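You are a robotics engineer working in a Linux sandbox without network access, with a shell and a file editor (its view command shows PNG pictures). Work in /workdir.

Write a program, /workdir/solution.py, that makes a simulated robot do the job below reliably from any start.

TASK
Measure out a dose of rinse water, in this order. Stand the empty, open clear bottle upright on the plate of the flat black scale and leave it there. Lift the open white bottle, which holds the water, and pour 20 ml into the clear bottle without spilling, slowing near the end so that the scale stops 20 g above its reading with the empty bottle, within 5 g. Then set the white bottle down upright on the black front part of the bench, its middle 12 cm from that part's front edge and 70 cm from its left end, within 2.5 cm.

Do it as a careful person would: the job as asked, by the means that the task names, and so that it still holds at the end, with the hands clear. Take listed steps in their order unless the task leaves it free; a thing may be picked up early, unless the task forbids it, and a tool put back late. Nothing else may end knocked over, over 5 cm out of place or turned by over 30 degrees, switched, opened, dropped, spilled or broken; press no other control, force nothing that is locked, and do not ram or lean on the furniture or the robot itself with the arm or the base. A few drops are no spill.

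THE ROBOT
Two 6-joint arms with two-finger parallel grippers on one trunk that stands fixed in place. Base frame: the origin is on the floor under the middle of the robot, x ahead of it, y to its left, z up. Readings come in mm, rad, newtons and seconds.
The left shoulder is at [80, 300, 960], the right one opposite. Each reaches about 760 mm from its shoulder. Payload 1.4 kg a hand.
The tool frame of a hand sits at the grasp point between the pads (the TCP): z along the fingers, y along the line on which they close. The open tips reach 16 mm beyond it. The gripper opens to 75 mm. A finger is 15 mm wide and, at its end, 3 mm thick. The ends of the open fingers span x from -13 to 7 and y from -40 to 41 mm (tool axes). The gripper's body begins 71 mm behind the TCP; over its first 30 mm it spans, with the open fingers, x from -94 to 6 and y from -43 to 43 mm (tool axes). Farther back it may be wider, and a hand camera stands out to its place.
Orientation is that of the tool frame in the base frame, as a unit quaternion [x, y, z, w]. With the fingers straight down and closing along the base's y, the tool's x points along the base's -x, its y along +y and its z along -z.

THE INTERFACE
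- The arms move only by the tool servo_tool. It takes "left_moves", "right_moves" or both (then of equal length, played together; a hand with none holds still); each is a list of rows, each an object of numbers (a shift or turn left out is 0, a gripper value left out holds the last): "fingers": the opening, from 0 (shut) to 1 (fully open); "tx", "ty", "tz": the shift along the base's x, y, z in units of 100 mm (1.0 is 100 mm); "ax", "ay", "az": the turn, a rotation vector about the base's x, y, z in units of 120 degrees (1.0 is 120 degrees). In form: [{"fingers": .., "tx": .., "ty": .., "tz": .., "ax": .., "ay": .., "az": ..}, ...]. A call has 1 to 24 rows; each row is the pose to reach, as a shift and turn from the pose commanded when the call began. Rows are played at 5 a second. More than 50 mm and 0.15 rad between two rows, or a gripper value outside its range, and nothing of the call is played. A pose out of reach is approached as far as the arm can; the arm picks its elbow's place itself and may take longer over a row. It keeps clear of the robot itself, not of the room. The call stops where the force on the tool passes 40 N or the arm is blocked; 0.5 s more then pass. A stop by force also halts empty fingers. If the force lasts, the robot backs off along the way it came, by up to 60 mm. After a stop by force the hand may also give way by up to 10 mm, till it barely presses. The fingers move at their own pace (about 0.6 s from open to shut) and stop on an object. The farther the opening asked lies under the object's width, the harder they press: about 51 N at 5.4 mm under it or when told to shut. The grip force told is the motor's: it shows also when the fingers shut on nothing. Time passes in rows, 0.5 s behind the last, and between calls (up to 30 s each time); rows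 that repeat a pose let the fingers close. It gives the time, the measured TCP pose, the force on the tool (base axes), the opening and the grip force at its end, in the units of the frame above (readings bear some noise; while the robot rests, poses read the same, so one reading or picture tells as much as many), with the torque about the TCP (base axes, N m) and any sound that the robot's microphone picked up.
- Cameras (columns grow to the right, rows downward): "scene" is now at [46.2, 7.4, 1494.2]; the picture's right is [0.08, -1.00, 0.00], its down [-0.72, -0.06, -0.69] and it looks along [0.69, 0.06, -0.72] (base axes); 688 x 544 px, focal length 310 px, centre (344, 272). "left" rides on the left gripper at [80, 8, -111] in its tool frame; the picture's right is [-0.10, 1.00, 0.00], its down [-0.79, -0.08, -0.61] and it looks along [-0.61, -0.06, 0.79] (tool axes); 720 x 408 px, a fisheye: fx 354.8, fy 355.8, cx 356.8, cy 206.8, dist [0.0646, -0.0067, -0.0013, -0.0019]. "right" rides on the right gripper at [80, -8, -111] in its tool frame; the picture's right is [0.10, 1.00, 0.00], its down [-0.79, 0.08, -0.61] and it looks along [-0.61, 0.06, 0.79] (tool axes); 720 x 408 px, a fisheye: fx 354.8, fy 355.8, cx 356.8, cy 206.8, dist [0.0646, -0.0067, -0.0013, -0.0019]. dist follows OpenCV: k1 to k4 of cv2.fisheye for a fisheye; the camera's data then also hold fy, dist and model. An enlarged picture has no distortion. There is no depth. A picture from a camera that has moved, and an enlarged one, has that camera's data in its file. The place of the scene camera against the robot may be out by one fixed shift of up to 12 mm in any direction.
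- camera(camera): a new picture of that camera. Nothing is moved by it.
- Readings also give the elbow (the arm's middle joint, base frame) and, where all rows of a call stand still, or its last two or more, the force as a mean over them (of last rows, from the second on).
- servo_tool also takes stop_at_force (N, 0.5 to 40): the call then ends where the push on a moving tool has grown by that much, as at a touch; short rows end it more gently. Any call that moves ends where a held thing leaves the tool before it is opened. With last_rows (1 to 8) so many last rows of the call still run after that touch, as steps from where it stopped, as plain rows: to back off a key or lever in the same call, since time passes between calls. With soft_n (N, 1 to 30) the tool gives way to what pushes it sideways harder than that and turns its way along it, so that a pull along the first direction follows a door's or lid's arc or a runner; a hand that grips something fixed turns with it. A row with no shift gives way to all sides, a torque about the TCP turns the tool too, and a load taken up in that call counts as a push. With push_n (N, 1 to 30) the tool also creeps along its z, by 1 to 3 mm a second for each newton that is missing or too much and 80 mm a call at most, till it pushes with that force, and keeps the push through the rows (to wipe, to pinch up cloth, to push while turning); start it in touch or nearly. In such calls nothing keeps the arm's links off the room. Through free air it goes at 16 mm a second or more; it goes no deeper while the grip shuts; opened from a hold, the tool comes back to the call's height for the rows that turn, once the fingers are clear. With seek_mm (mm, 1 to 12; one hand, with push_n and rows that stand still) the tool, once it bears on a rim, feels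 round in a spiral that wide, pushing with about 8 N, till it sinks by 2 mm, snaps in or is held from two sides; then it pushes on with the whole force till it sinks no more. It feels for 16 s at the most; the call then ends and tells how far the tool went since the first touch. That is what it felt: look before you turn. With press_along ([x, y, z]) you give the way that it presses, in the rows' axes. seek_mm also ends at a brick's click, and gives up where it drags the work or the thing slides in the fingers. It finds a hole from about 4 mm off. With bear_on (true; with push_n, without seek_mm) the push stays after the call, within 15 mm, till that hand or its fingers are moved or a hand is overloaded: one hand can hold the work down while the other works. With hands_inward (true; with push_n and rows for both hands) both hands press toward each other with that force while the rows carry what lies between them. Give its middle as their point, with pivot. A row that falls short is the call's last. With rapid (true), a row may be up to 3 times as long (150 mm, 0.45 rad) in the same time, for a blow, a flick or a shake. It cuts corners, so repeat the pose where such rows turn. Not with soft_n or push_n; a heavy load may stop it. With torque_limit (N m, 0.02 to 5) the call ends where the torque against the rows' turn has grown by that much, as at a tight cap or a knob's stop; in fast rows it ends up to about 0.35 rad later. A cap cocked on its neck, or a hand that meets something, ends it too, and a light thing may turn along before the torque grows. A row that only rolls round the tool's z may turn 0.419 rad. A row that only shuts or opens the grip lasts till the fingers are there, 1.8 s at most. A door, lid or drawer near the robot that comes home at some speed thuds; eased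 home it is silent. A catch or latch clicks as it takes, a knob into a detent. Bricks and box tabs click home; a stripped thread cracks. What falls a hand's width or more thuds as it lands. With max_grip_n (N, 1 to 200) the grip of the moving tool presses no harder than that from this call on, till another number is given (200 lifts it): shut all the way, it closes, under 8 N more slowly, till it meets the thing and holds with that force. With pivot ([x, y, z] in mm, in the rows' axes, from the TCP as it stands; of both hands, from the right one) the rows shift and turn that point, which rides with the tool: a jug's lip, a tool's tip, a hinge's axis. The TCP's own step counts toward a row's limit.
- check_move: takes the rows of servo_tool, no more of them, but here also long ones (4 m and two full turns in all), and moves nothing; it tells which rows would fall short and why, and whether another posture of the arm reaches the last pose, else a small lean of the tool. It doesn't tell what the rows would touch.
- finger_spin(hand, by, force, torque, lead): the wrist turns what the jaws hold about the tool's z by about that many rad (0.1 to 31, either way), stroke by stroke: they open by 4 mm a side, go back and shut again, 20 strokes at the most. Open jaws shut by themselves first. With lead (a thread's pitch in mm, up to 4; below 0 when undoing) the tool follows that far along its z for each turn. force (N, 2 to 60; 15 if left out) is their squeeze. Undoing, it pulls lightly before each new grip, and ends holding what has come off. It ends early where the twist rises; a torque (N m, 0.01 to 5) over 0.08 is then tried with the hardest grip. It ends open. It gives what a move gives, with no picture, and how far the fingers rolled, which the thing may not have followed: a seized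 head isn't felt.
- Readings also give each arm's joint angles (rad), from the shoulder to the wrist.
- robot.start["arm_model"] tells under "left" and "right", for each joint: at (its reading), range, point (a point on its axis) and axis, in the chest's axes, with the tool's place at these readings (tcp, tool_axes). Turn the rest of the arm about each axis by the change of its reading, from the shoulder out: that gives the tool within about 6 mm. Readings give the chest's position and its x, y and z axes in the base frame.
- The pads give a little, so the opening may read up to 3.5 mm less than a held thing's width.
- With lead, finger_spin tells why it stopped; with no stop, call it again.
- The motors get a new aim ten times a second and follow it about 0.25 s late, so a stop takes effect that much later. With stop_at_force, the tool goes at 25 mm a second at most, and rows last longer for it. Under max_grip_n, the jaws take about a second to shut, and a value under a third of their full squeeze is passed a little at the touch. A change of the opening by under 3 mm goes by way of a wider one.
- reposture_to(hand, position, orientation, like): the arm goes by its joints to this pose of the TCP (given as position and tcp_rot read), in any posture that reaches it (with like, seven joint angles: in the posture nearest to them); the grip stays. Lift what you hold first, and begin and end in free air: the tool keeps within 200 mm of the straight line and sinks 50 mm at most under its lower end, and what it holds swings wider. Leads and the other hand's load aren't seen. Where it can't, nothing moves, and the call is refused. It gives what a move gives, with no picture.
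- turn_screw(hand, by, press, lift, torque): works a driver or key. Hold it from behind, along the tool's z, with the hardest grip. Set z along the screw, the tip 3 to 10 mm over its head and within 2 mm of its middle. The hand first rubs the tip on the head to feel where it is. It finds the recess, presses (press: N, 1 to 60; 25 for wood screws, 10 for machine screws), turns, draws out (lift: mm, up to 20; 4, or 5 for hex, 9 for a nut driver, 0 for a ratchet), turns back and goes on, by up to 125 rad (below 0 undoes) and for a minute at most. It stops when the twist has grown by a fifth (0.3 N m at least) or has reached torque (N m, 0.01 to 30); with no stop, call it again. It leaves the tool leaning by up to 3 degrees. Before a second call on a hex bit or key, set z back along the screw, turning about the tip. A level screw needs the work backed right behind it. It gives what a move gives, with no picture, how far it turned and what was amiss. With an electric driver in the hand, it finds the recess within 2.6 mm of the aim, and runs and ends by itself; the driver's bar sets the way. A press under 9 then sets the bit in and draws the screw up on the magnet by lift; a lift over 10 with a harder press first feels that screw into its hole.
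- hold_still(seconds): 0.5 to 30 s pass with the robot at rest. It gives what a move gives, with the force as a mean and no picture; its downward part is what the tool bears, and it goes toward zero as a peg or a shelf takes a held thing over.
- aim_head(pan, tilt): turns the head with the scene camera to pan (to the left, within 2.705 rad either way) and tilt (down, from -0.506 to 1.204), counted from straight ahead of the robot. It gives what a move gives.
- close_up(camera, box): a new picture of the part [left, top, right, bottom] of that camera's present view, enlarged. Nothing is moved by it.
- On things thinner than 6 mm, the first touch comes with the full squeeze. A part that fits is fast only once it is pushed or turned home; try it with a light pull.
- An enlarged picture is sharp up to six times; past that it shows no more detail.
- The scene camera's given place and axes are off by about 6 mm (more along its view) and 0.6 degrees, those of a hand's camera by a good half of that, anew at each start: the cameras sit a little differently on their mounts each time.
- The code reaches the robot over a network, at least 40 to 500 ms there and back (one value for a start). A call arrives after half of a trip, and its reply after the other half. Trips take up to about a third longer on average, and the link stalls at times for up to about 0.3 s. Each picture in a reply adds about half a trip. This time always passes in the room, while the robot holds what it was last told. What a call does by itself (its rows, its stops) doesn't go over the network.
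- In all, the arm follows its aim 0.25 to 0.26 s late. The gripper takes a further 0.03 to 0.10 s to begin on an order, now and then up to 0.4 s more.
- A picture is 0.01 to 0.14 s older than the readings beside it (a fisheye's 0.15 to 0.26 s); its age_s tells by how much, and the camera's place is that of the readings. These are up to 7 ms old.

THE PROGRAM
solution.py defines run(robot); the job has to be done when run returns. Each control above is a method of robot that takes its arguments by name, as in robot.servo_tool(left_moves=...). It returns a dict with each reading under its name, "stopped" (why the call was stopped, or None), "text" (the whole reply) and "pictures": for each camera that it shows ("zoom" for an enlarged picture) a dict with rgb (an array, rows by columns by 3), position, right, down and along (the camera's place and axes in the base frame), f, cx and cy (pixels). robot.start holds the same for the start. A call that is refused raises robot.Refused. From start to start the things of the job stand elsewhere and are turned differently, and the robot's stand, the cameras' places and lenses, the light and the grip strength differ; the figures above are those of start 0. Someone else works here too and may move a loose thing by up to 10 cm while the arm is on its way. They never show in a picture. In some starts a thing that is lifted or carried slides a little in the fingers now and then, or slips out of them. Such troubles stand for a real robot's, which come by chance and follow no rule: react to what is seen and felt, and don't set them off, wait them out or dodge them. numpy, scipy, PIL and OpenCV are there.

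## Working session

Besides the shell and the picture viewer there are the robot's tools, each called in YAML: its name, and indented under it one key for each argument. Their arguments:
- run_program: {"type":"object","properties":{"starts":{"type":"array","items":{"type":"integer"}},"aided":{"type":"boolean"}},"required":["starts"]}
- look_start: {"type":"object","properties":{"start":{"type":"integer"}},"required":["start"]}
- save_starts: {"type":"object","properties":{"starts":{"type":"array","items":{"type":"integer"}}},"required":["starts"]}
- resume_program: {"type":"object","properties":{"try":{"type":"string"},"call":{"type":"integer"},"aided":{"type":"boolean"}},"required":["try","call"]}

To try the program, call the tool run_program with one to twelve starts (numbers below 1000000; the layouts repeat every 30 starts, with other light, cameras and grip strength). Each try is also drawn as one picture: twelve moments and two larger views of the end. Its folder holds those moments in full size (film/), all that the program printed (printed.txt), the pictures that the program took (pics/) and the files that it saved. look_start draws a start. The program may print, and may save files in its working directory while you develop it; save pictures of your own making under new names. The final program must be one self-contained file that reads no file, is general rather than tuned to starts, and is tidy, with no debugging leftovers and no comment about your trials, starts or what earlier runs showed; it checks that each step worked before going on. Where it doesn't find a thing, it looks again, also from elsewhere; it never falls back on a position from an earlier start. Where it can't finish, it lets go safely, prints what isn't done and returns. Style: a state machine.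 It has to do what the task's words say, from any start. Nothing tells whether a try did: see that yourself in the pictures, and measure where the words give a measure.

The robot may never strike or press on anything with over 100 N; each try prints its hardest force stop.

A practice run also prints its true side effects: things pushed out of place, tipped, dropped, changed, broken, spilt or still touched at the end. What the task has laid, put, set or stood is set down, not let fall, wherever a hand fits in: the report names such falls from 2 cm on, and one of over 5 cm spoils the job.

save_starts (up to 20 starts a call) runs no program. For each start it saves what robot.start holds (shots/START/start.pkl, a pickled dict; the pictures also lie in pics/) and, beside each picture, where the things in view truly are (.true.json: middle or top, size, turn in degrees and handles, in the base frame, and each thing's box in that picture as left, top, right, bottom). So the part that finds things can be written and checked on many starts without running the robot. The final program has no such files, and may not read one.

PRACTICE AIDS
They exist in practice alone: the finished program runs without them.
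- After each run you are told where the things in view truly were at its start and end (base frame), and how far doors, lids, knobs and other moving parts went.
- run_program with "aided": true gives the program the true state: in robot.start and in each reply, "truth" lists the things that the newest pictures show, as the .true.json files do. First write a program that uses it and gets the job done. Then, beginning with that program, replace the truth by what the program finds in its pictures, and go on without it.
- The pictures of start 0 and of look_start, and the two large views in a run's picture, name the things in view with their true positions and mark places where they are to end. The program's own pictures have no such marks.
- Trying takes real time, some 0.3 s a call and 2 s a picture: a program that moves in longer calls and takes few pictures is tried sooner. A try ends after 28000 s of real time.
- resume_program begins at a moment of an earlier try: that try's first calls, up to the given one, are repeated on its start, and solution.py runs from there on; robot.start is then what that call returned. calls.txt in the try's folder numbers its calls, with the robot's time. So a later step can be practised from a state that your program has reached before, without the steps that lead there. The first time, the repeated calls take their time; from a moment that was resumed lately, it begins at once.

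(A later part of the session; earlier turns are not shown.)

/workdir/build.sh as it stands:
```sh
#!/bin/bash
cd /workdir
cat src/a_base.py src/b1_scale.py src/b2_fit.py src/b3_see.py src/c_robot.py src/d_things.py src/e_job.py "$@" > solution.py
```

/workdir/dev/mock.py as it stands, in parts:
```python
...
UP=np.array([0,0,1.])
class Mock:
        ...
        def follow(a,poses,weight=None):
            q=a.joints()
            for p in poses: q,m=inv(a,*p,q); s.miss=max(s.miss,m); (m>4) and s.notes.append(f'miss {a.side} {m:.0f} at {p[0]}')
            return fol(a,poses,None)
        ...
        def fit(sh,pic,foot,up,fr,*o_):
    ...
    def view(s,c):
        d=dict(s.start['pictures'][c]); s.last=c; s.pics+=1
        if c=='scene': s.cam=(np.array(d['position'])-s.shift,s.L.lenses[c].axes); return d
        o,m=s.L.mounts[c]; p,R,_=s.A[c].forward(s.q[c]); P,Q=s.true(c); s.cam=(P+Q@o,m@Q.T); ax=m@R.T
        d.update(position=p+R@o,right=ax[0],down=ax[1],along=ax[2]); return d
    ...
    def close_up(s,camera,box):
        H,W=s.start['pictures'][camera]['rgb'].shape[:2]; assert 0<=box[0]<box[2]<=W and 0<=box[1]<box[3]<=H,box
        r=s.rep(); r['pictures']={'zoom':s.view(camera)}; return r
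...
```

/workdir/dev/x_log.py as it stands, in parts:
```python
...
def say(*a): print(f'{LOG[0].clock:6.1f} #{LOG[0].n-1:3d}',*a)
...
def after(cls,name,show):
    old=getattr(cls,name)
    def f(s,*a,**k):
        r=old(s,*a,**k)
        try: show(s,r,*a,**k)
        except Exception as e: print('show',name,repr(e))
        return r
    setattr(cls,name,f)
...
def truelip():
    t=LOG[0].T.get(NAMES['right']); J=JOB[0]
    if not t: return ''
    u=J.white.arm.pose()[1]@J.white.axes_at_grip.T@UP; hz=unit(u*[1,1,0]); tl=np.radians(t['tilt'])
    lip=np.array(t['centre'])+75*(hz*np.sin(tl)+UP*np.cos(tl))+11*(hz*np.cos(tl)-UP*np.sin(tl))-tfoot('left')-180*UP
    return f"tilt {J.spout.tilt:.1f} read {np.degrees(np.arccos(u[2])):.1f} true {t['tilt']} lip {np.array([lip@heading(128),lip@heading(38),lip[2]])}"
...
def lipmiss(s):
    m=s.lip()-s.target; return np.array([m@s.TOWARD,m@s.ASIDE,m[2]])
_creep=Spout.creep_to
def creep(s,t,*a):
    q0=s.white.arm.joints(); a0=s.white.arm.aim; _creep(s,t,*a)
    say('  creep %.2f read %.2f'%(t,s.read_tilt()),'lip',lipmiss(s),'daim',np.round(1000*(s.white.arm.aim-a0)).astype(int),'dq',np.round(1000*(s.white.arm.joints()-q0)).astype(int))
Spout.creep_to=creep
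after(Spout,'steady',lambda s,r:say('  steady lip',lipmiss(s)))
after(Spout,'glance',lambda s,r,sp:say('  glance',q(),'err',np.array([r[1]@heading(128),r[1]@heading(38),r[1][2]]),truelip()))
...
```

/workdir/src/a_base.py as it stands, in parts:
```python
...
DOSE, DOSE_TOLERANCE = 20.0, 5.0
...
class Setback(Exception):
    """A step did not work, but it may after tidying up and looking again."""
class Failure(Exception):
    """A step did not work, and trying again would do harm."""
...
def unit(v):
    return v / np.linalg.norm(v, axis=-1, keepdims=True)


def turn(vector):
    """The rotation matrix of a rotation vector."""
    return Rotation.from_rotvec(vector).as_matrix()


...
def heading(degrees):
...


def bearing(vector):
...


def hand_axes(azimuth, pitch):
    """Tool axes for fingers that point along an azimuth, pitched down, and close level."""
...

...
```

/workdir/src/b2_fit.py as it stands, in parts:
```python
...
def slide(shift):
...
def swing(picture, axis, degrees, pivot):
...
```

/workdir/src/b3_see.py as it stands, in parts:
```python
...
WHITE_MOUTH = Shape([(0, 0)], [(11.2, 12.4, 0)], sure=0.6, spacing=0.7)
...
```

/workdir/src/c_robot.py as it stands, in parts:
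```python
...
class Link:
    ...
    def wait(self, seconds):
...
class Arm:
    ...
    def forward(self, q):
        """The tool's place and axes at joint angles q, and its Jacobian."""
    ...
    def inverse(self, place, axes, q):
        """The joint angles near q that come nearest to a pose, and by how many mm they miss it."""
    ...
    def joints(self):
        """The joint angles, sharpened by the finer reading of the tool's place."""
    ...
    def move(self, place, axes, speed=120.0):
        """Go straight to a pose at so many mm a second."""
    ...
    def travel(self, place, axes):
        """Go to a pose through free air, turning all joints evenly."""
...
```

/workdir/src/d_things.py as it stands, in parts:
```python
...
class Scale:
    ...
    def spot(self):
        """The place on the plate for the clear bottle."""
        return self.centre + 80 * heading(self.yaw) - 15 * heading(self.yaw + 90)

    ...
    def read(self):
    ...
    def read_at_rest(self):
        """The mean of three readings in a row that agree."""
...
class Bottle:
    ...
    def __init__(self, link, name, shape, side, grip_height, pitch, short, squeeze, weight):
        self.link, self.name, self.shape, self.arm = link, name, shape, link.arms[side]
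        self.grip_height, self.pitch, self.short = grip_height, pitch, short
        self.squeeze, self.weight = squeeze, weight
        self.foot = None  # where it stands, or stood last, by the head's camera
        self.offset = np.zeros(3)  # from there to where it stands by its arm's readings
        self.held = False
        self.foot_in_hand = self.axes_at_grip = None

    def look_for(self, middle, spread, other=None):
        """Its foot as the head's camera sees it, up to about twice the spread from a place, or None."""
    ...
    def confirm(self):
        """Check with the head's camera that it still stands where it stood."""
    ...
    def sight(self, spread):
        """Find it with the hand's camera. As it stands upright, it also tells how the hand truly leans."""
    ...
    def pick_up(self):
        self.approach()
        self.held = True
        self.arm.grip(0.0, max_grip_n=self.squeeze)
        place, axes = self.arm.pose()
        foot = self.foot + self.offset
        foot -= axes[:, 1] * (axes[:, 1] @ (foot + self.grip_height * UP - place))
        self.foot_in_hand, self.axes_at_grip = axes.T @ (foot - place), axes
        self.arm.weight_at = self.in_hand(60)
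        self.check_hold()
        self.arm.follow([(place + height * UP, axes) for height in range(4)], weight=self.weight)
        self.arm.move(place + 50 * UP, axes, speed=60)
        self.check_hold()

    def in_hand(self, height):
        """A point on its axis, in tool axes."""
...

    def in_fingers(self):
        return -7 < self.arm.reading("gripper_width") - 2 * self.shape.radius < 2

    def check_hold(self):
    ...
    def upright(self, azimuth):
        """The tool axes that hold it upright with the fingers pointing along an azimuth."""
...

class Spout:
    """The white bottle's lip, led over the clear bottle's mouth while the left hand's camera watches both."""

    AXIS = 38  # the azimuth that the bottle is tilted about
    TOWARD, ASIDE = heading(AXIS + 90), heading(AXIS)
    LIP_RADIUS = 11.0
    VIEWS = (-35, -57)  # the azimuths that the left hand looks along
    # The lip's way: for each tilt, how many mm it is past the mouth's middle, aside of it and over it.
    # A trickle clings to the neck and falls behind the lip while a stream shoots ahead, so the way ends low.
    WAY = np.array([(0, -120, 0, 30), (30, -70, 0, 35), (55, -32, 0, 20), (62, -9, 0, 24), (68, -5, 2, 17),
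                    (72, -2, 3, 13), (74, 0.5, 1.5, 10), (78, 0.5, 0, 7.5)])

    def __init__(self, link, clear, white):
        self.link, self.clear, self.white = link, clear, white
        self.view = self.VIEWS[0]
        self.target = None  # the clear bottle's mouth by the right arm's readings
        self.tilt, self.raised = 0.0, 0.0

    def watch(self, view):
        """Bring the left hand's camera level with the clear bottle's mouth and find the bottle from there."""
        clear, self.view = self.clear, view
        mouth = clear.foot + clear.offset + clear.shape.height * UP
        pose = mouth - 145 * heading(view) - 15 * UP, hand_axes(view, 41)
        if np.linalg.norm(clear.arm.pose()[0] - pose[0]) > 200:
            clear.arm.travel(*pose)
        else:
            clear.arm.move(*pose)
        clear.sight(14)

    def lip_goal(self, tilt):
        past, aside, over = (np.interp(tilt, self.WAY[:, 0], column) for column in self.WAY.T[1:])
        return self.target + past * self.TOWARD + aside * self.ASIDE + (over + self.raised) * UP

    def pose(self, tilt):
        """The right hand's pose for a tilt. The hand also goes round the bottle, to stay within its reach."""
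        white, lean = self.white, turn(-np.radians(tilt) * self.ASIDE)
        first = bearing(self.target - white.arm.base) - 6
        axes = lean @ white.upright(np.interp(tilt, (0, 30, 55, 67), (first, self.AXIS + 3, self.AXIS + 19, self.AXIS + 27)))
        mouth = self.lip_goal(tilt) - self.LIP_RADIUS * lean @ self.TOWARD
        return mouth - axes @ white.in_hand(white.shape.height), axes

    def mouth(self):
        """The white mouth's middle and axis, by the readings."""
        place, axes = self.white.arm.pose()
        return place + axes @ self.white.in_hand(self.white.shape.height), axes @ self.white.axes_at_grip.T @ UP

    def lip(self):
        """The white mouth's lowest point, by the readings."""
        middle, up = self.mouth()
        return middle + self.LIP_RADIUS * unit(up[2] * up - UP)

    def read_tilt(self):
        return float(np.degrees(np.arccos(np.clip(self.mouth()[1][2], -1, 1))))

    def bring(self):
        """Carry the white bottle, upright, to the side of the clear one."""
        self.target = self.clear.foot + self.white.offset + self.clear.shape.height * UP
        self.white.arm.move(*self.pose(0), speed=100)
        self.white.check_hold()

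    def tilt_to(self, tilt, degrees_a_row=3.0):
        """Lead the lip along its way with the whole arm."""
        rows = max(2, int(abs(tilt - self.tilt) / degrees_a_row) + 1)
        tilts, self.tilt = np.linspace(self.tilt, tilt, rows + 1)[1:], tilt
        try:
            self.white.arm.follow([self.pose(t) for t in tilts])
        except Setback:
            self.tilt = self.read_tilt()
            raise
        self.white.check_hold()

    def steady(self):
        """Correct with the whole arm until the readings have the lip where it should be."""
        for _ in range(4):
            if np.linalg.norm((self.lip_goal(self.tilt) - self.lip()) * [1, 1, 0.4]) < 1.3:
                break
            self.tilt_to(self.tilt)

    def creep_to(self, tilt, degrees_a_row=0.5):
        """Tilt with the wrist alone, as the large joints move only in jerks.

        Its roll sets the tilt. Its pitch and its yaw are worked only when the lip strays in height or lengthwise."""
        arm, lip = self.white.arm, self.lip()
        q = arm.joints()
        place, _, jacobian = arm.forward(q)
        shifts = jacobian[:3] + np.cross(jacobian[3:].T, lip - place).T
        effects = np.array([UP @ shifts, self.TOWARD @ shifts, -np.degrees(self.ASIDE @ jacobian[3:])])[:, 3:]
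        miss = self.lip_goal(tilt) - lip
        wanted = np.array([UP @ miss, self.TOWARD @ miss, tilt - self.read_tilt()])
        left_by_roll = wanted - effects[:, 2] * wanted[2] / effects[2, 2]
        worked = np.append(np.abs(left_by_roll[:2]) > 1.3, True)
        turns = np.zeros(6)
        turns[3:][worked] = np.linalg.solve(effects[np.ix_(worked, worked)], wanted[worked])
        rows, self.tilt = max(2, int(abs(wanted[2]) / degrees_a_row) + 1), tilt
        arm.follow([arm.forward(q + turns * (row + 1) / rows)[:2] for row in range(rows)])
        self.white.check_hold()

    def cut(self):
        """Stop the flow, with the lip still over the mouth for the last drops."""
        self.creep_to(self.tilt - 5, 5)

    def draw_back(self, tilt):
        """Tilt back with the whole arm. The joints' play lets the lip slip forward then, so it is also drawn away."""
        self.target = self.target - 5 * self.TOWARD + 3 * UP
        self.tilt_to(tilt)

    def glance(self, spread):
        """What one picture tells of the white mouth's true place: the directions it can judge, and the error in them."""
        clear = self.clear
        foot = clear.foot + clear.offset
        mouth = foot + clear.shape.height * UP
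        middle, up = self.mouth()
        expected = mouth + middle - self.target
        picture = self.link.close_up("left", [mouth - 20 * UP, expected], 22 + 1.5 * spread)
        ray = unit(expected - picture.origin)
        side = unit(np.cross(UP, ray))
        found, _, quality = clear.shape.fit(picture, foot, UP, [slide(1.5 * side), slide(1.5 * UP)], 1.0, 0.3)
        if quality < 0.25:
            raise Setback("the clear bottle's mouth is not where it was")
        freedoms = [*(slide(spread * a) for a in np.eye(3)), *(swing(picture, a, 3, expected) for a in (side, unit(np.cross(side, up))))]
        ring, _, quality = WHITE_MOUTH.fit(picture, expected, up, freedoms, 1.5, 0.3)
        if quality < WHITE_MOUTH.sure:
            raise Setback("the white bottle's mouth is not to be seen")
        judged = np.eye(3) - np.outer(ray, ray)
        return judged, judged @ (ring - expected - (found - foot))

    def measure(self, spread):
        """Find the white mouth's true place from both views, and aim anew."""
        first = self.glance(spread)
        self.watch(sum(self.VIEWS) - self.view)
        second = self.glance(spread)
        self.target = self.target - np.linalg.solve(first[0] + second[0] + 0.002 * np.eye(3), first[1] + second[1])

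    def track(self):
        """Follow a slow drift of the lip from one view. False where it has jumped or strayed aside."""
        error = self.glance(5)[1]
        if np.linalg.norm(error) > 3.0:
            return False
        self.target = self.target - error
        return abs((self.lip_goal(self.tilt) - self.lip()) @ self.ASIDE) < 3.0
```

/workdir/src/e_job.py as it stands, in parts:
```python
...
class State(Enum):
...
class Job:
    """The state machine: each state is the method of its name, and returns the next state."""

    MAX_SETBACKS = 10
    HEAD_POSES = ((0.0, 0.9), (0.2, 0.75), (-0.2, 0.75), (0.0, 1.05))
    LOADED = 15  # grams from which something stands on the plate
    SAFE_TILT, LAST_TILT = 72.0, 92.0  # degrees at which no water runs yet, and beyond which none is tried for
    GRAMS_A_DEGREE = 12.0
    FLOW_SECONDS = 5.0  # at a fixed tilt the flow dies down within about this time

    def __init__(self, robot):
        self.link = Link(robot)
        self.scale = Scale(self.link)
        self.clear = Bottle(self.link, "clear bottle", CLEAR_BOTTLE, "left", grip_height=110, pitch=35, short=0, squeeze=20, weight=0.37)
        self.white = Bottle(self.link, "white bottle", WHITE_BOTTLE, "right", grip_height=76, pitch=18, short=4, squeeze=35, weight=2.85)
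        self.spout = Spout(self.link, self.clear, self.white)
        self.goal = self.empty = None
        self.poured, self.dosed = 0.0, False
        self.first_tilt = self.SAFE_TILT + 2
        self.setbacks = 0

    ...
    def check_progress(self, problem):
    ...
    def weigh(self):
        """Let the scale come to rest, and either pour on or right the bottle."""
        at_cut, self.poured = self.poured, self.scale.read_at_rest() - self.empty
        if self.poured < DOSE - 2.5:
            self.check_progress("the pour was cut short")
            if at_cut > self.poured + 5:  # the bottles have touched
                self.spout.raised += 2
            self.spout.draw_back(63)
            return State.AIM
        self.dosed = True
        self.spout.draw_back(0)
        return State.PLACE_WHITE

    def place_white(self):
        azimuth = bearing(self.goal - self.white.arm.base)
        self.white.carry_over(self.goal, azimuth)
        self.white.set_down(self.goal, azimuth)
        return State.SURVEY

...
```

```bash
cd /workdir && cp -r src dev/src_020 && python - <<'E'
import re
p='src/d_things.py'; s=open(p).read()
s=s.replace("return self.centre + 80 * heading(self.yaw) - 15 * heading(self.yaw + 90)","return self.centre + 75 * heading(self.yaw) - 24 * heading(self.yaw + 90)")
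s=s.replace('''        """The place on the plate for the clear bottle."""''','''        """The place on the plate for the clear bottle, a little toward the right arm."""''')
s=s.replace('''        self.foot_in_hand = self.axes_at_grip = None
''','''        self.foot_in_hand = self.axes_at_grip = None
        self.slid = 0.0  # degrees that it has turned in the fingers
''')
s=s.replace('''        self.foot_in_hand, self.axes_at_grip = axes.T @ (foot - place), axes
''','''        self.foot_in_hand, self.axes_at_grip, self.slid = axes.T @ (foot - place), axes, 0.0
''')
s=s.replace('''    def in_fingers(self):''','''    def turn_in_hand(self, angle):
        """Take note that it has turned by an angle about the line on which the fingers close."""
        rotation = turn([0, angle, 0])
        self.foot_in_hand, self.axes_at_grip = rotation @ self.foot_in_hand, self.axes_at_grip @ rotation.T
        self.slid += abs(np.degrees(angle))

    def in_fingers(self):''')
i=s.index('class Spout:')
s=s[:i]+'''class Spout:
    """The white bottle's lip, led over the clear bottle's mouth while the left hand's camera watches both.

    The large joints move only in jerks, so they stop while the lip is still high, and the wrist alone does the rest."""

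    AXIS = 38  # the azimuth that the bottle is tilted about
    TOWARD, ASIDE = heading(AXIS + 90), heading(AXIS)
    LIP_RADIUS = 11.0
    VIEWS = (-35, -57)  # the azimuths that the left hand looks along
    POISED = 68.0  # the tilt at which the wrist takes over
    # The lip's way: for each tilt, how many mm it is past the mouth's middle and over it.
    # A trickle clings to the neck and falls behind the lip while a stream shoots ahead, so the way ends low.
    WAY = np.array([(0, -120, 30), (30, -70, 35), (55, -32, 24), (POISED, -5, 20), (72, -2, 13), (74, 0.5, 10), (78, 0.5, 7.5)])

    def __init__(self, link, clear, white):
        self.link, self.clear, self.white = link, clear, white
        self.view = self.VIEWS[0]
        self.target = None  # the clear bottle's mouth by the right arm's readings
        self.tilt, self.raised = 0.0, 0.0

    def watch(self, view):
        """Bring the left hand's camera level with the clear bottle's mouth and find the bottle from there."""
        clear, self.view = self.clear, view
        mouth = clear.foot + clear.offset + clear.shape.height * UP
        pose = mouth - 145 * heading(view) - 15 * UP, hand_axes(view, 41)
        if np.linalg.norm(clear.arm.pose()[0] - pose[0]) > 200:
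            clear.arm.travel(*pose)
        else:
            clear.arm.move(*pose)
        clear.sight(14)

    def axes(self, tilt):
        """The right hand's axes for a tilt. It also goes round the bottle, to keep its lower finger off the clear one."""
        white = self.white
        reach = (self.target - white.arm.base)[:2]
        last = self.AXIS - np.degrees(np.arcsin(white.axes_at_grip[2, 2])) + np.interp(np.linalg.norm(reach), (630, 670), (9, 4))
        azimuth = np.interp(tilt, (0, 30, 55, 67), (bearing(reach) - 6, self.AXIS + 3, last - 8, last))
        return turn(-np.radians(tilt) * self.ASIDE) @ white.upright(azimuth)

    def rise(self):
        """The lip's shift for each mm that the wrist lifts it, which is square to the fingers."""
        fingers = self.axes(self.WAY[-1, 0])[:, 2]
        return UP - self.ASIDE * (fingers @ UP) / (fingers @ self.ASIDE)

    def lip_goal(self, tilt):
        past, over = (np.interp(tilt, self.WAY[:, 0], column) for column in self.WAY.T[1:])
        aside = np.interp(tilt, (0, self.POISED), (-1, 1)) * (over - self.WAY[-1, 2]) * (self.rise() - UP)
        return self.target + past * self.TOWARD + aside + (over + self.raised) * UP

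    def pose(self, tilt):
        axes = self.axes(tilt)
        mouth = self.lip_goal(tilt) - self.LIP_RADIUS * turn(-np.radians(tilt) * self.ASIDE) @ self.TOWARD
        return mouth - axes @ self.white.in_hand(self.white.shape.height), axes

    def mouth(self):
        """The white mouth's middle and axis, by the readings."""
        place, axes = self.white.arm.pose()
        return place + axes @ self.white.in_hand(self.white.shape.height), axes @ self.white.axes_at_grip.T @ UP

    def lip(self):
        """The white mouth's lowest point, by the readings."""
        middle, up = self.mouth()
        return middle + self.LIP_RADIUS * unit(up[2] * up - UP)

    def read_tilt(self):
        return float(np.degrees(np.arccos(np.clip(self.mouth()[1][2], -1, 1))))

    def astray(self):
        """How far the lip lies aside of its way, beyond what the wrist can put right."""
        miss = self.lip() - self.lip_goal(self.tilt)
        return abs((miss - miss[2] * self.rise()) @ self.ASIDE)

    def bring(self):
        """Bring the white mouth, half tilted, into the left camera's view, and find where it truly is."""
        self.target = self.clear.foot + self.white.offset + self.clear.shape.height * UP
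        self.white.arm.move(*self.pose(0), speed=100)
        self.white.check_hold()
        self.tilt_to(55)
        self.target = self.target - self.measure(10)

    def tilt_to(self, tilt, degrees_a_row=3.0):
        """Lead the lip along its way with the whole arm."""
        rows = max(2, int(abs(tilt - self.tilt) / degrees_a_row) + 1)
        tilts, self.tilt = np.linspace(self.tilt, tilt, rows + 1)[1:], tilt
        try:
            self.white.arm.follow([self.pose(t) for t in tilts])
        except Setback:
            self.tilt = self.read_tilt()
            raise
        self.white.check_hold()

    def poise(self):
        """Correct with the whole arm until the readings have the lip where the wrist can take over."""
        for _ in range(6):
            near = np.linalg.norm(self.lip() - self.lip_goal(self.tilt)) < 8 and abs(self.read_tilt() - self.tilt) < 1.5
            if self.tilt == self.POISED and near and self.astray() < 1.2:
                break
            self.tilt_to(self.POISED, 1.5)

    def creep_to(self, tilt, degrees_a_row=0.5):
        """Tilt with the wrist's roll. Its pitch and its yaw are worked only when the lip strays in height or lengthwise."""
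        arm, lip = self.white.arm, self.lip()
        q = arm.joints()
        place, _, jacobian = arm.forward(q)
        shifts = jacobian[:3] + np.cross(jacobian[3:].T, lip - place).T
        effects = np.array([UP @ shifts, self.TOWARD @ shifts, -np.degrees(self.ASIDE @ jacobian[3:])])[:, 3:]
        miss = self.lip_goal(tilt) - lip
        wanted = np.array([UP @ miss, self.TOWARD @ miss, tilt - self.read_tilt()])
        left_by_roll = wanted - effects[:, 2] * wanted[2] / effects[2, 2]
        worked = np.append(np.abs(left_by_roll[:2]) > 1.3, True)
        turns = np.zeros(6)
        turns[3:][worked] = np.linalg.solve(effects[np.ix_(worked, worked)], wanted[worked])
        rows, self.tilt = max(2, int(abs(wanted[2]) / degrees_a_row) + 1), tilt
        arm.follow([arm.forward(q + turns * (row + 1) / rows)[:2] for row in range(rows)])
        self.white.check_hold()

    def cut(self):
        """Stop the flow, with the lip still over the mouth for the last drops."""
        self.creep_to(max(self.tilt - 5, self.POISED), 5)

    def lift(self):
        """Bring the lip up to where the whole arm may move."""
        if self.tilt > self.POISED:
            self.creep_to(self.POISED, 2)

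    def draw_back(self):
        """Right the bottle. The joints' play lets the lip slip forward then, so it is also drawn away."""
        self.lift()
        self.target = self.target - 5 * self.TOWARD + 3 * UP
        self.tilt_to(0)

    def glance(self, spread):
        """What one picture tells of the white mouth's true place: the directions it can judge, and the error in them."""
        clear = self.clear
        foot = clear.foot + clear.offset
        mouth = foot + clear.shape.height * UP
        middle, up = self.mouth()
        expected = mouth + middle - self.target
        picture = self.link.close_up("left", [mouth - 20 * UP, expected], 22 + 1.5 * spread)
        ray = unit(expected - picture.origin)
        side = unit(np.cross(UP, ray))
        found, _, quality = clear.shape.fit(picture, foot, UP, [slide(1.5 * side), slide(1.5 * UP)], 1.0, 0.3)
        if quality < 0.25:
            raise Setback("the clear bottle's mouth is not where it was")
        freedoms = [*(slide(spread * a) for a in np.eye(3)), *(swing(picture, a, 3, expected) for a in (side, unit(np.cross(side, up))))]
        ring, _, quality = WHITE_MOUTH.fit(picture, expected, up, freedoms, 1.5, 0.3)
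        if quality < WHITE_MOUTH.sure:
            raise Setback("the white bottle's mouth is not to be seen")
        judged = np.eye(3) - np.outer(ray, ray)
        return judged, judged @ (ring - expected - (found - foot))

    def measure(self, spread):
        """The error in the white mouth's place, from both views in turn until a view shows the same as before."""
        glances = [self.glance(spread)]
        for _ in range(6):
            self.watch(sum(self.VIEWS) - self.view)
            glances = [*glances[-2:], self.glance(spread)]
            judged, errors = zip(*glances)
            if len(errors) == 3 and np.linalg.norm(errors[2] - errors[0]) < 1.5:
                return np.linalg.solve(sum(judged) + 0.002 * np.eye(3), sum(errors))
        raise Setback("the white bottle's mouth does not keep still")

    def correct(self, error):
        """Aim anew. Where the mouth has swung back toward the hand, the bottle has turned in the fingers."""
        place, axes = self.white.arm.pose()
        swung = np.cross(axes[:, 1], self.mouth()[0] - place)
        if error @ unit(swung) < -2:
            angle = error @ swung / (swung @ swung)
            self.white.turn_in_hand(angle)
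            error = error - angle * swung
        self.target = self.target - error
        if self.white.slid > 12:
            raise Setback("the white bottle has turned too far in the fingers")

    def track(self):
        """Follow a slow drift of the lip from one view. False where it has jumped or strayed aside."""
        error = self.glance(5)[1]
        if np.linalg.norm(error) > 2.0:
            return False
        self.target = self.target - error
        return self.astray() < 3.0
'''
open(p,'w').write(s)

p='src/e_job.py'; s=open(p).read()
a=s.index('    def bring(self):'); b=s.index('    def place_white(self):')
s=s[:a]+'''    def bring(self):
        """Bring the white bottle to the side of the clear one, with the left hand's camera watching."""
        self.clear.confirm()
        self.spout.watch(self.spout.view)
        self.spout.bring()
        self.first_tilt = self.DRY_TILT
        return State.AIM

    def aim(self):
        """Poise it, tilted as far as no water runs, with its lip over the clear bottle's mouth."""
        for _ in range(5):
            self.spout.poise()
            self.spout.correct(self.spout.measure(6))
            if self.spout.astray() < 1.8:
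                return State.POUR
        raise Setback("the white bottle's lip does not settle over the clear bottle's mouth")

    def pour(self):
        try:
            for tilt in (self.DRY_TILT - 2, self.first_tilt):
                self.spout.creep_to(tilt)
                if not self.spout.track():
                    return State.WEIGH
            self.dose()
        finally:
            self.first_tilt = max(self.first_tilt, self.spout.tilt - 2)
            self.spout.cut()
        return State.WEIGH

    def dose(self):
        """Tilt on in small steps, smaller near the end, each only when the flow would die down short of the dose."""
        spout, history = self.spout, []
        stepped = self.link.readings["clock"]
        while True:
            self.poured = self.scale.read() - self.empty
            now = self.link.readings["clock"]
            history = [*(h for h in history[:-1] if h[0] > now - 3.5), *history[-1:], (now, self.poured)]
            rate = max(0.0, np.polyfit(*np.transpose(history), 1)[0]) if len(history) > 1 else 0.0
            if self.poured + 0.8 * rate >= DOSE:
                return
            missing = DOSE + 2 - self.poured - rate * self.FLOW_SECONDS
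            if missing < 1 or (self.poured > 2 and now - stepped < 2.5):
                self.link.wait(0.5)
                continue
            if spout.tilt >= self.LAST_TILT:
                raise Failure("the scale shows too little water, however far the bottle is tilted")
            spout.creep_to(spout.read_tilt() + np.clip(missing / 2 / self.GRAMS_A_DEGREE, 0.15, 0.35))
            stepped = self.link.readings["clock"]
            if rate < 0.7 and not spout.track():
                return

    def weigh(self):
        """Let the scale come to rest, and either pour on or right the bottle."""
        at_cut, self.poured = self.poured, self.scale.read_at_rest() - self.empty
        if self.poured < DOSE - 2.5:
            self.check_progress("the pour was cut short")
            if at_cut > self.poured + 5:  # the bottles have touched
                self.spout.raised += 2
            self.spout.lift()
            return State.AIM
        self.dosed = True
        self.spout.draw_back()
        return State.PLACE_WHITE

'''+s[b:]
s=s.replace("self.spout.draw_back(0)","self.spout.draw_back()")
s=s.replace("    SAFE_TILT, LAST_TILT = 72.0, 92.0  #","    DRY_TILT, LAST_TILT = 74.0, 92.0  #")
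s=s.replace("self.first_tilt = self.SAFE_TILT + 2","self.first_tilt = self.DRY_TILT")
s=s.replace("squeeze=35, weight=2.85","squeeze=45, weight=2.85")
open(p,'w').write(s)

p='dev/x_log.py'; s=open(p).read()
s=s.replace("after(Spout,'steady',lambda s,r:say('  steady lip',lipmiss(s)))","after(Spout,'tilt_to',lambda s,r,t,*a:say('  tilt_to',t,'lip',lipmiss(s),'astray %.1f'%s.astray(),'elbow %.0f'%np.degrees(s.white.arm.joints()[2])))\nafter(Spout,'correct',lambda s,r,e:say('  correct',np.array([e@heading(128),e@heading(38),e[2]]),'slid %.1f'%s.white.slid,'lip',lipmiss(s),'astray %.1f'%s.astray(),truelip()))")
s=s.replace("'lip',lipmiss(s),'daim'","'lip',lipmiss(s),'astray %.1f'%s.astray(),'daim'")
open(p,'w').write(s)
E
./build.sh dev/x_log.py; time python dev/mock.py 1 0
```

```text
0 260s 97p water 19.1 goal 2 gap 3.4 lip [-2.  -1.1  7. ]  | 
1 254s 94p water 19.2 goal 0 gap 4.5 lip [0.4 0.8 6.9]  | 
2 263s 98p water 20.1 goal 2 gap 3.7 lip [-0.6  0.2  6.9]  | 
3 268s 100p water 21.3 goal 0 gap 3.5 lip [0.8 0.1 6.9]  | 
4 264s 100p water 20.3 goal 6 gap 4.7 lip [-2.  -2.   6.8]  | 
5 263s 98p water 19.6 goal 4 gap 3.9 lip [-1.3 -0.7  6.9]  | 
6 254s 94p water 19.3 goal 1 gap 3.9 lip [-1.2 -1.6  6.9]  | 
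7 253s 92p water 17.9 goal 2 gap 3.8 lip [-0.2  0.5  7. ]  | 
8 258s 95p water 19.5 goal 5 gap 4.5 lip [0.3 0.4 7. ]  | 
9 261s 97p water 20.8 goal 3 gap 3.6 lip [-0.7 -0.6  6.9]  | 
10 256s 95p water 19.5 goal 3 gap 4.5 lip [-0.6 -0.2  6.9]  | 
11 258s 95p water 20.2 goal 3 gap 3.5 lip [0.4 1.2 6.9]  | 
12 263s 99p water 20.1 goal 4 gap 4.2 lip [-1.6 -1.5  6.9]  | 
13 259s 97p water 19.4 goal 6 gap 3.9 lip [-0.3  0.1  6.9]  | 
14 257s 95p water 19.3 goal 3 gap 4.0 lip [-1.9 -1.5  7. ]  | 
15 256s 94p water 19.1 goal 0 gap 4.2 lip [ 0.  -0.2  6.9]  | 
16 259s 96p water 19.8 goal 2 gap 4.2 lip [-0.4 -0.4  6.9]  | 
17 277s 104p water 19.8 goal 1 gap 4.4 lip [-0.7 -1.2  6.9]  | 
18 262s 97p water 21.1 goal 0 gap 4.7 lip [1.1 1.4 7. ]  | 
19 284s 105p water 19.7 goal 0 gap 4.6 lip [-0.9 -1.4  6.9]  | the pour was cut short
20 260s 96p water 21.7 goal 0 gap 4.7 lip [-0.5 -0.2  6.9]  | 
21 274s 101p water 20.2 goal 8 gap 4.4 lip [-0.8 -0.2  6.8]  | 
22 258s 95p water 19.4 goal 5 gap 3.6 lip [-1.7 -2.5  7. ]  | 
23 257s 94p water 19.8 goal 5 gap 4.1 lip [-0.3  0.   6.9]  | 
24 274s 103p water 20.0 goal 2 gap 3.6 lip [-0.2  0.9  6.9]  | 
25 277s 104p water 19.8 goal 1 gap 4.2 lip [-0.3 -0.3  6.9]  | 
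26 262s 98p water 20.3 goal 5 gap 4.6 lip [-1.2 -1.3  6.8]  | 
27 258s 95p water 19.9 goal 4 gap 4.5 lip [-0.2 -0.2  6.9]  | 
28 261s 97p water 20.7 goal 4 gap 4.6 lip [0.3 0.7 6.9]  | 
29 264s 99p water 21.1 goal 1 gap 3.8 lip [ 0.3 -0.6  6.9]  | 
real	1m0.212s
user	0m58.182s
sys	0m0.183s
```

```bash
cd /workdir && cat > dev/m2.py <<'E'
import sys; sys.path.insert(0,'/workdir/dev')
from mock import *
src=open('/workdir/solution.py').read().split('# ---- dev')[0]
for n in map(int,sys.argv[2:]):
    G={'__name__':'x'}; exec(src,G); m=Mock(n,G,int(sys.argv[1]),0); S=G['Spout']
    def wrap(name):
        old=getattr(S,name)
        def f(s,*a):
            r=old(s,*a); B=np.array([s.TOWARD,s.ASIDE,UP]); F,U=m.B['right']; d=G['unit'](-UP+U*U[2])
            if s.tilt<79: print(name,'%.1f'%s.tilt,'lip',B@(s.lip()-s.target),'true',B@(F+150*U+11*d-m.B['left'][0]-179.8*UP),'astray %.1f'%s.astray(),'rise',100*B@s.rise(),'q',np.degrees(s.white.arm.joints()),'pitch %.0f'%np.degrees(np.arcsin(-s.white.axes_at_grip[2,2])))
            return r
        setattr(S,name,f)
    for k in ('tilt_to','creep_to','correct'): wrap(k)
    G['run'](m)
E
python dev/m2.py 1 22 19 | cut -c1-200 | awk 'NR<12 || (NR>20 && NR<34)'
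```

```text
tilt_to 55.0 lip [-32.    5.5  24. ] true [-31.7   4.9  22.8] astray 0.0 rise [  0.   54.2 100. ] q [ 20.1  47.9  68.7   1.   81.8 -62.8] pitch 18
tilt_to 68.0 lip [-5.   6.8 20. ] true [-5.5  5.4 19.9] astray 0.0 rise [  0.   54.4 100. ] q [ 24.   47.3  65.2   9.4  88.9 -75.3] pitch 18
correct 68.0 lip [-5.3  5.7 19.9] true [-5.5  5.4 19.9] astray 1.0 rise [  0.   54.1 100. ] q [ 24.   47.3  65.2   9.4  88.9 -75.3] pitch 18
creep_to 72.0 lip [-2.1  1.6 13.1] true [-2.4  1.2 13.1] astray 1.5 rise [  0.   54.1 100. ] q [ 24.   47.3  65.2  10.8  87.9 -81.2] pitch 18
creep_to 74.0 lip [ 0.5 -0.8 10. ] true [ 0.1 -0.9 10.1] astray 2.1 rise [  0.  54. 100.] q [ 24.   47.3  65.2  11.4  86.9 -84.6] pitch 18
creep_to 74.3 lip [ 0.4 -1.   9.9] true [ 0.1 -1.   9.9] astray 2.3 rise [  0.  54. 100.] q [ 24.   47.3  65.2  11.4  86.9 -85.1] pitch 18
creep_to 74.6 lip [ 0.4 -1.1  9.7] true [ 0.  -1.1  9.7] astray 2.3 rise [  0.  54. 100.] q [ 24.   47.3  65.2  11.4  86.9 -85.5] pitch 18
creep_to 74.9 lip [ 0.3 -1.3  9.5] true [-0.  -1.3  9.5] astray 2.3 rise [  0.  54. 100.] q [ 24.   47.3  65.2  11.4  86.9 -85.9] pitch 18
creep_to 75.3 lip [ 0.3 -1.4  9.3] true [-0.1 -1.4  9.3] astray 2.3 rise [  0.  54. 100.] q [ 24.   47.3  65.2  11.4  86.9 -86.3] pitch 18
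creep_to 75.6 lip [ 0.2 -1.5  9.1] true [-0.1 -1.5  9.2] astray 2.4 rise [  0.  54. 100.] q [ 24.   47.3  65.2  11.4  86.9 -86.8] pitch 18
creep_to 76.0 lip [ 0.2 -1.6  9. ] true [-0.2 -1.6  9. ] astray 2.4 rise [  0.  54. 100.] q [ 24.   47.3  65.2  11.4  86.9 -87.2] pitch 18
creep_to 68.0 lip [-5.5  5.4 20.4] true [-5.5  5.7 20.4] astray 1.5 rise [  0.  54. 100.] q [ 24.   47.3  65.2   9.2  88.9 -75.4] pitch 18
tilt_to 0.0 lip [-123.1   -4.5   30. ] true [-127.1   -3.1   34.2] astray 7.6 rise [  0.   53.7 100. ] q [ 13.6  49.9  72.5 -10.4  82.2  -0.9] pitch 18
Poured 19 g; the white bottle stands 1 mm from its goal.
tilt_to 55.0 lip [-32.    5.8  24. ] true [-31.8   6.1  24.3] astray 0.0 rise [  0.   57.2 100. ] q [ 23.2  42.5  80.7  -9.   76.6 -61.7] pitch 18
tilt_to 68.0 lip [-5.   7.2 20. ] true [-5.3  5.1 20. ] astray 0.0 rise [ -0.   57.4 100. ] q [ 27.   41.7  75.7   3.2  83.1 -74.6] pitch 18
correct 68.0 lip [-5.   5.6 20. ] true [-5.3  5.1 20. ] astray 1.6 rise [  0.   57.4 100. ] q [ 27.   41.7  75.7   3.2  83.1 -74.6] pitch 18
creep_to 72.0 lip [-2.1  1.2 13.1] true [-2.4  0.7 13.1] astray 2.0 rise [  0.   57.4 100. ] q [ 27.   41.7  75.7   4.6  82.1 -80. ] pitch 18
creep_to 74.0 lip [ 0.5 -1.4 10. ] true [ 0.3 -1.7 10.1] astray 2.9 rise [  0.   57.3 100. ] q [ 27.   41.7  75.8   5.2  81.2 -83.2] pitch 18
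creep_to 69.0 lip [-4.5  4.3 18.4] true [-4.7  4.1 18.5] astray 2.0 rise [  0.   57.2 100. ] q [ 27.   41.7  75.8   3.5  82.9 -75.9] pitch 18
the pour was cut short
creep_to 68.0 lip [-4.5  4.6 19. ] true [-4.7  4.5 19. ] astray 2.0 rise [  0.   57.2 100. ] q [ 27.   41.7  75.8   3.5  82.9 -74.7] pitch 18
tilt_to 68.0 lip [-5.   7.1 20. ] true [-5.2  7.  20. ] astray 0.0 rise [  0.   57.2 100. ] q [ 27.1  42.1  75.1   3.4  83.1 -74.5] pitch 18
correct 68.0 lip [-4.8  7.5 20. ] true [-5.2  7.  20. ] astray 0.3 rise [  0.   57.3 100. ] q [ 27.1  42.1  75.1   3.4  83.1 -74.5] pitch 18
```

```bash
cd /workdir && python - <<'E'
p='src/d_things.py'; s=open(p).read()
a=s.index('    def axes(self, tilt):'); b=s.index('    def cut(self):')
s=s[:a]+'''    def lip_goal(self, tilt):
        past, over = (np.interp(tilt, self.WAY[:, 0], column) for column in self.WAY.T[1:])
        return self.target + past * self.TOWARD + (over + self.raised) * UP

    def pose(self, tilt):
        """The right hand's pose for a tilt. The hand also goes round the bottle, to keep its lower finger off the clear one."""
        white, lean = self.white, turn(-np.radians(tilt) * self.ASIDE)
        reach = (self.target - white.arm.base)[:2]
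        pitch = -np.degrees(np.arcsin(white.axes_at_grip[2, 2]))
        last = self.AXIS + pitch + np.interp(np.linalg.norm(reach), (630, 670), (9, 4))
        axes = lean @ white.upright(np.interp(tilt, (0, 30, 55, 67), (bearing(reach) - 6, self.AXIS + 3, last - 8, last)))
        mouth = self.lip_goal(tilt) - self.LIP_RADIUS * lean @ self.TOWARD
        return mouth - axes @ white.in_hand(white.shape.height), axes

    def mouth(self, q):
        """The white mouth's middle and axis at the right arm's joint angles q."""
        place, axes, _ = self.white.arm.forward(q)
        return place + axes @ self.white.in_hand(self.white.shape.height), axes @ self.white.axes_at_grip.T @ UP

    def lip(self, q):
        """The white mouth's lowest point."""
        middle, up = self.mouth(q)
        return middle + self.LIP_RADIUS * unit(up[2] * up - UP)

    def tilt_at(self, q):
        return float(np.degrees(np.arccos(np.clip(self.mouth(q)[1][2], -1, 1))))

    def by_wrist(self, q, tilt, slack=0.0):
        """The joint angles for a tilt that differ from q only in the wrist.

        Its roll sets the tilt. Its pitch and its yaw turn only if the lip's height or length is off by more than the slack."""
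        lip = self.lip(q)
        place, _, jacobian = self.white.arm.forward(q)
        shifts = jacobian[:3] + np.cross(jacobian[3:].T, lip - place).T
        effects = np.array([UP @ shifts, self.TOWARD @ shifts, -np.degrees(self.ASIDE @ jacobian[3:])])[:, 3:]
        miss = self.lip_goal(tilt) - lip
        wanted = np.array([UP @ miss, self.TOWARD @ miss, tilt - self.tilt_at(q)])
        left_by_roll = wanted - effects[:, 2] * wanted[2] / effects[2, 2]
        worked = np.append(np.abs(left_by_roll[:2]) >= slack, True)
        turns = np.zeros(6)
        turns[3:][worked] = np.linalg.solve(effects[np.ix_(worked, worked)], wanted[worked])
        return q + turns

    def astray(self):
        """How far aside of the mouth's middle the lip will be when it pours, which the wrist cannot put right."""
        q = self.by_wrist(self.white.arm.joints(), max(self.tilt, self.POURING))
        return abs((self.lip(q) - self.target) @ self.ASIDE)

    def bring(self):
        """Bring the white mouth, half tilted, into the left camera's view, and find where it truly is."""
        self.target = self.clear.foot + self.white.offset + self.clear.shape.height * UP
        self.white.arm.move(*self.pose(0), speed=100)
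        self.white.check_hold()
        self.tilt_to(55)
        self.target = self.target - self.measure(10)

    def lead(self, poses, tilt):
        """Take the bottle through poses that end at a tilt."""
        self.tilt = tilt
        try:
            self.white.arm.follow(poses)
        except Setback:
            self.tilt = self.tilt_at(self.white.arm.joints())
            raise
        self.white.check_hold()

    def tilt_to(self, tilt):
        """Lead the lip along its way with the whole arm."""
        rows = int(abs(tilt - self.tilt) / 3) + 2
        self.lead([self.pose(t) for t in np.linspace(self.tilt, tilt, rows + 1)[1:]], tilt)

    def turn_joints(self, goal, tilt, degrees_a_row):
        arm = self.white.arm
        rows = int(abs(tilt - self.tilt) / degrees_a_row) + 2
        self.lead([arm.forward(q)[:2] for q in np.linspace(arm.joints(), goal, rows + 1)[1:]], tilt)

    def poise(self):
        """Bring the large joints to where the pour needs them, with the wrist turned back so that the lip is high."""
        arm = self.white.arm
        for _ in range(6):
            near = np.linalg.norm(self.lip(arm.joints()) - self.lip_goal(self.POISED)) < 13
            if self.tilt == self.POISED and near and self.astray() < 1.2:
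                break
            pouring, miss = arm.inverse(*self.pose(self.POURING), arm.READY)
            if miss > 1:
                raise Setback("the clear bottle's mouth is out of the right arm's reach")
            self.turn_joints(self.by_wrist(pouring, self.POISED), self.POISED, 1.2)

    def creep_to(self, tilt, degrees_a_row=0.5):
        """Tilt with the wrist alone."""
        self.turn_joints(self.by_wrist(self.white.arm.joints(), tilt, 1.3), tilt, degrees_a_row)

    def creep_by(self, degrees):
        self.creep_to(self.tilt_at(self.white.arm.joints()) + degrees)

'''+s[b:]
s=s.replace("    POISED = 68.0  # the tilt at which the wrist takes over","    POISED, POURING = 68.0, 78.0  # the tilts at which the wrist takes over, and near which the water comes")
s=s.replace("(74, 0.5, 10), (78, 0.5, 7.5)","(74, 0.5, 10), (POURING, 0.5, 7.5)")
s=s.replace("        middle, up = self.mouth()\n        expected","        middle, up = self.mouth(self.white.arm.joints())\n        expected")
s=s.replace("""        place, axes = self.white.arm.pose()
        swung = np.cross(axes[:, 1], self.mouth()[0] - place)
""","""        axes = self.white.arm.pose()[1]
        swung = np.cross(axes[:, 1], axes @ self.white.in_hand(self.white.shape.height))
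""")
s=s.replace("self.creep_to(max(self.tilt - 5, self.POISED), 5)","self.creep_to(max(self.tilt - 5, self.POISED), 6)")
open(p,'w').write(s)
p='src/e_job.py'; s=open(p).read()
s=s.replace("spout.creep_to(spout.read_tilt() + np.clip(","spout.creep_by(np.clip(")
open(p,'w').write(s)
p='dev/x_log.py'; s=open(p).read()
s=s.replace("m=s.lip()-s.target","m=s.lip(s.white.arm.joints())-s.target").replace("s.read_tilt()","s.tilt_at(s.white.arm.joints())")
s=s.replace("after(Spout,'tilt_to',lambda s,r,t,*a:say('  tilt_to',t,'lip',lipmiss(s),'astray %.1f'%s.astray(),'elbow %.0f'%np.degrees(s.white.arm.joints()[2])))","after(Spout,'turn_joints',lambda s,r,g,t,d:d==1.2 and say('  poise lip',lipmiss(s),'astray %.1f'%s.astray(),'elbow %.0f'%np.degrees(s.white.arm.joints()[2]),'miss',np.round(1000*(s.white.arm.joints()-g)).astype(int)))")
open(p,'w').write(s)
p='dev/m2.py'; s=open(p).read()
s=s.replace("s.lip()","s.lip(s.white.arm.joints())").replace("'rise',100*B@s.rise(),","").replace("'creep_to'","'turn_joints'")
open(p,'w').write(s)
E
./build.sh dev/x_log.py; python dev/m2.py 1 22 25 | cut -c1-200 | grep -v 'joints 7[56]'; time python dev/mock.py 2 0
```

```text
tilt_to 55.0 lip [-32.  -0.  24.] true [-31.7  -0.6  22.8] astray 11.9 q [ 19.9  46.6  71.   -0.   81.6 -62.9] pitch 18
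turn_joints 68.0 lip [-5.6  5.7 20.4] true [-5.8  4.5 20.3] astray 0.1 q [ 25.9  44.9  73.2  -0.9  97.9 -68.8] pitch 18
correct 68.0 lip [-5.7  4.8 20.3] true [-5.8  4.5 20.3] astray 0.7 q [ 25.9  44.9  73.2  -0.9  97.9 -68.8] pitch 18
turn_joints 72.0 lip [-2.2  1.8 13.1] true [-2.4  1.4 13.1] astray 0.8 q [ 25.9  44.9  73.2   0.4  96.7 -75.1] pitch 18
turn_joints 74.0 lip [ 0.5  0.2 10. ] true [ 0.2  0.  10. ] astray 1.1 q [ 25.9  44.9  73.3   1.   95.6 -77.9] pitch 18
turn_joints 74.4 lip [ 0.4 -0.   9.8] true [ 0.2 -0.1  9.9] astray 1.2 q [ 25.9  44.9  73.3   1.   95.6 -78.4] pitch 18
turn_joints 74.8 lip [ 0.4 -0.1  9.7] true [ 0.1 -0.2  9.7] astray 1.2 q [ 25.9  44.9  73.3   1.   95.6 -78.8] pitch 18
turn_joints 77.2 lip [ 0.1 -0.9  8.3] true [-0.2 -0.9  8.4] astray 1.3 q [ 25.9  44.9  73.2   1.   95.6 -81.7] pitch 18
turn_joints 77.6 lip [ 0.1 -1.   8.2] true [-0.2 -1.   8.2] astray 1.3 q [ 25.9  44.9  73.2   1.   95.6 -82.1] pitch 18
turn_joints 77.9 lip [ 0.  -1.1  8. ] true [-0.3 -1.1  8. ] astray 1.3 q [ 25.9  44.9  73.2   1.   95.6 -82.6] pitch 18
turn_joints 78.3 lip [-0.  -1.2  7.8] true [-0.3 -1.2  7.8] astray 1.3 q [ 25.9  44.9  73.2   1.   95.6 -83. ] pitch 18
turn_joints 78.6 lip [-0.  -1.3  7.6] true [-0.4 -1.3  7.6] astray 1.3 q [ 25.9  44.9  73.2   1.   95.6 -83.4] pitch 18
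turn_joints 79.0 lip [-0.1 -1.4  7.4] true [-0.4 -1.4  7.5] astray 1.3 q [ 25.9  44.9  73.2   1.   95.6 -83.8] pitch 18
turn_joints 68.0 lip [-5.3  4.3 20.3] true [-5.3  4.6 20.3] astray 1.2 q [ 25.9  44.9  73.2  -0.9  97.7 -69. ] pitch 18
tilt_to 0.0 lip [-120.   -0.   30.] true [-124.1    1.1   34.3] astray 18.7 q [14.1 52.6 67.5 -8.1 82.7 -0.7] pitch 18
Poured 20 g; the white bottle stands 1 mm from its goal.
tilt_to 55.0 lip [-32.   0.  24.] true [-32.5  -0.6  23.3] astray 10.7 q [ 24.3  57.5  55.5  -0.3  84.5 -59.6] pitch 18
turn_joints 68.0 lip [-5.6  4.8 20.3] true [-5.9  7.7 20.3] astray 0.1 q [ 29.5  57.7  53.5   2.3  98.5 -67.8] pitch 18
correct 68.0 lip [-6.4  7.  20.2] true [-5.9  7.7 20.3] astray 2.3 q [ 29.5  57.7  53.5   2.3  98.5 -67.8] pitch 18
turn_joints 68.0 lip [-5.6  4.8 20.3] true [-5.1  5.6 20.3] astray 0.1 q [ 29.6  57.   54.8   1.7  98.5 -67.7] pitch 18
correct 68.0 lip [-5.5  4.9 20.3] true [-5.1  5.6 20.3] astray 0.1 q [ 29.6  57.   54.8   1.7  98.5 -67.7] pitch 18
turn_joints 72.0 lip [-2.1  2.3 13.1] true [-1.9  2.9 13.1] astray 0.1 q [ 29.6  57.   54.8   2.9  97.4 -73.4] pitch 18
turn_joints 74.0 lip [ 0.5  1.4 10. ] true [ 0.7  1.8 10. ] astray 0.3 q [ 29.6  57.   54.8   3.5  96.4 -76. ] pitch 18
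turn_joints 74.4 lip [0.5 1.5 9.8] true [0.6 1.7 9.8] astray 0.5 q [ 29.6  57.   54.8   3.5  96.4 -76.4] pitch 18
turn_joints 74.7 lip [0.5 1.4 9.6] true [0.6 1.6 9.6] astray 0.5 q [ 29.6  57.   54.8   3.5  96.4 -76.8] pitch 18
turn_joints 77.2 lip [0.3 0.9 8.3] true [0.4 1.  8.3] astray 0.5 q [ 29.6  57.   54.8   3.5  96.4 -79.6] pitch 18
turn_joints 77.6 lip [0.2 0.8 8.1] true [0.3 0.9 8.1] astray 0.5 q [ 29.6  57.   54.8   3.5  96.4 -80. ] pitch 18
turn_joints 77.9 lip [0.2 0.7 7.9] true [0.3 0.9 7.9] astray 0.5 q [ 29.6  57.   54.8   3.5  96.4 -80.4] pitch 18
turn_joints 78.3 lip [0.2 0.6 7.8] true [0.2 0.8 7.8] astray 0.5 q [ 29.6  57.   54.8   3.5  96.4 -80.8] pitch 18
turn_joints 78.6 lip [0.1 0.5 7.6] true [0.2 0.7 7.6] astray 0.5 q [ 29.6  57.   54.8   3.5  96.4 -81.2] pitch 18
turn_joints 79.0 lip [0.1 0.5 7.4] true [0.2 0.6 7.4] astray 0.5 q [ 29.6  57.   54.8   3.5  96.4 -81.6] pitch 18
turn_joints 68.0 lip [-5.3  5.3 20.2] true [-5.1  5.6 20.2] astray 0.6 q [ 29.6  57.   54.8   1.7  98.5 -67.8] pitch 18
tilt_to 0.0 lip [-125.5   -9.5   30. ] true [-129.7   -8.9   33.7] astray 33.0 q [18.4 64.  49.1 -4.1 83.7 -0.5] pitch 18
Poured 19 g; the white bottle stands 0 mm from its goal.
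0 259s 94p water 18.4 goal 1 gap 4.5 lip [ 0.3 -0.2  7. ]  | 
1 264s 99p water 20.3 goal 6 gap 3.9 lip [0.7 1.5 7. ]  | 
2 260s 95p water 19.6 goal 2 gap 3.8 lip [0.6 1.1 7. ]  | 
3 259s 94p water 19.1 goal 7 gap 4.1 lip [-1.3 -1.   7. ]  | 
4 257s 92p water 18.2 goal 3 gap 4.5 lip [-0.9 -0.7  7.1]  | 
5 264s 99p water 19.1 goal 2 gap 4.4 lip [-2.2 -1.2  7. ]  | 
6 256s 94p water 19.7 goal 2 gap 3.6 lip [-0.5 -1.3  7. ]  | 
7 262s 96p water 20.9 goal 0 gap 3.8 lip [0.9 1.8 7. ]  | 
8 262s 96p water 20.4 goal 4 gap 3.8 lip [ 0.7 -0.1  6.9]  | 
9 256s 93p water 18.6 goal 2 gap 3.9 lip [ 0.2 -0.   7. ]  | 
10 261s 96p water 20.6 goal 0 gap 4.3 lip [-1.2 -0.6  7. ]  | 
11 261s 96p water 21.1 goal 0 gap 4.3 lip [-0.7 -0.5  6.9]  | 
12 261s 96p water 19.9 goal 0 gap 4.7 lip [0.5 0.7 6.9]  | 
13 257s 93p water 20.3 goal 4 gap 4.5 lip [0.3 0.7 7. ]  | 
14 257s 93p water 18.3 goal 8 gap 3.9 lip [-0.3  0.   7. ]  | 
15 260s 94p water 19.5 goal 5 gap 3.8 lip [-0.2 -0.6  7. ]  | 
16 263s 94p water 19.5 goal 2 gap 4.4 lip [-0.7 -0.5  7.3]  | 
17 260s 94p water 20.0 goal 1 gap 3.9 lip [0.2 0.9 7. ]  | 
18 265s 98p water 20.7 goal 2 gap 4.5 lip [1.2 1.  6.9]  | 
19 259s 95p water 19.6 goal 1 gap 4.7 lip [-1.6 -1.   7. ]  | 
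20 275s 102p water 20.1 goal 3 gap 4.5 lip [-0.   0.9  6.9]  | 
21 263s 97p water 20.3 goal 1 gap 4.3 lip [0.5 1.3 7. ]  | 
22 263s 98p water 20.0 goal 10 gap 4.6 lip [-0.   0.6  7.1]  | 
23 273s 100p water 18.8 goal 3 gap 3.6 lip [-0.1  1.1  7. ]  | 
24 261s 95p water 20.5 goal 5 gap 3.5 lip [1.3 0.5 6.9]  | 
25 263s 97p water 20.6 goal 1 gap 3.7 lip [1.  1.9 7. ]  | 
26 256s 92p water 18.2 goal 0 gap 3.8 lip [-0.9 -0.1  7.1]  | 
27 265s 98p water 20.7 goal 5 gap 3.7 lip [-2.3 -0.9  7. ]  | 
28 258s 94p water 19.5 goal 7 gap 4.3 lip [-1.  -1.1  7. ]  | 
29 272s 100p water 21.0 goal 3 gap 4.3 lip [-0.5 -0.9  7.2]  | 
real	0m51.557s
user	0m51.450s
sys	0m0.128s
```

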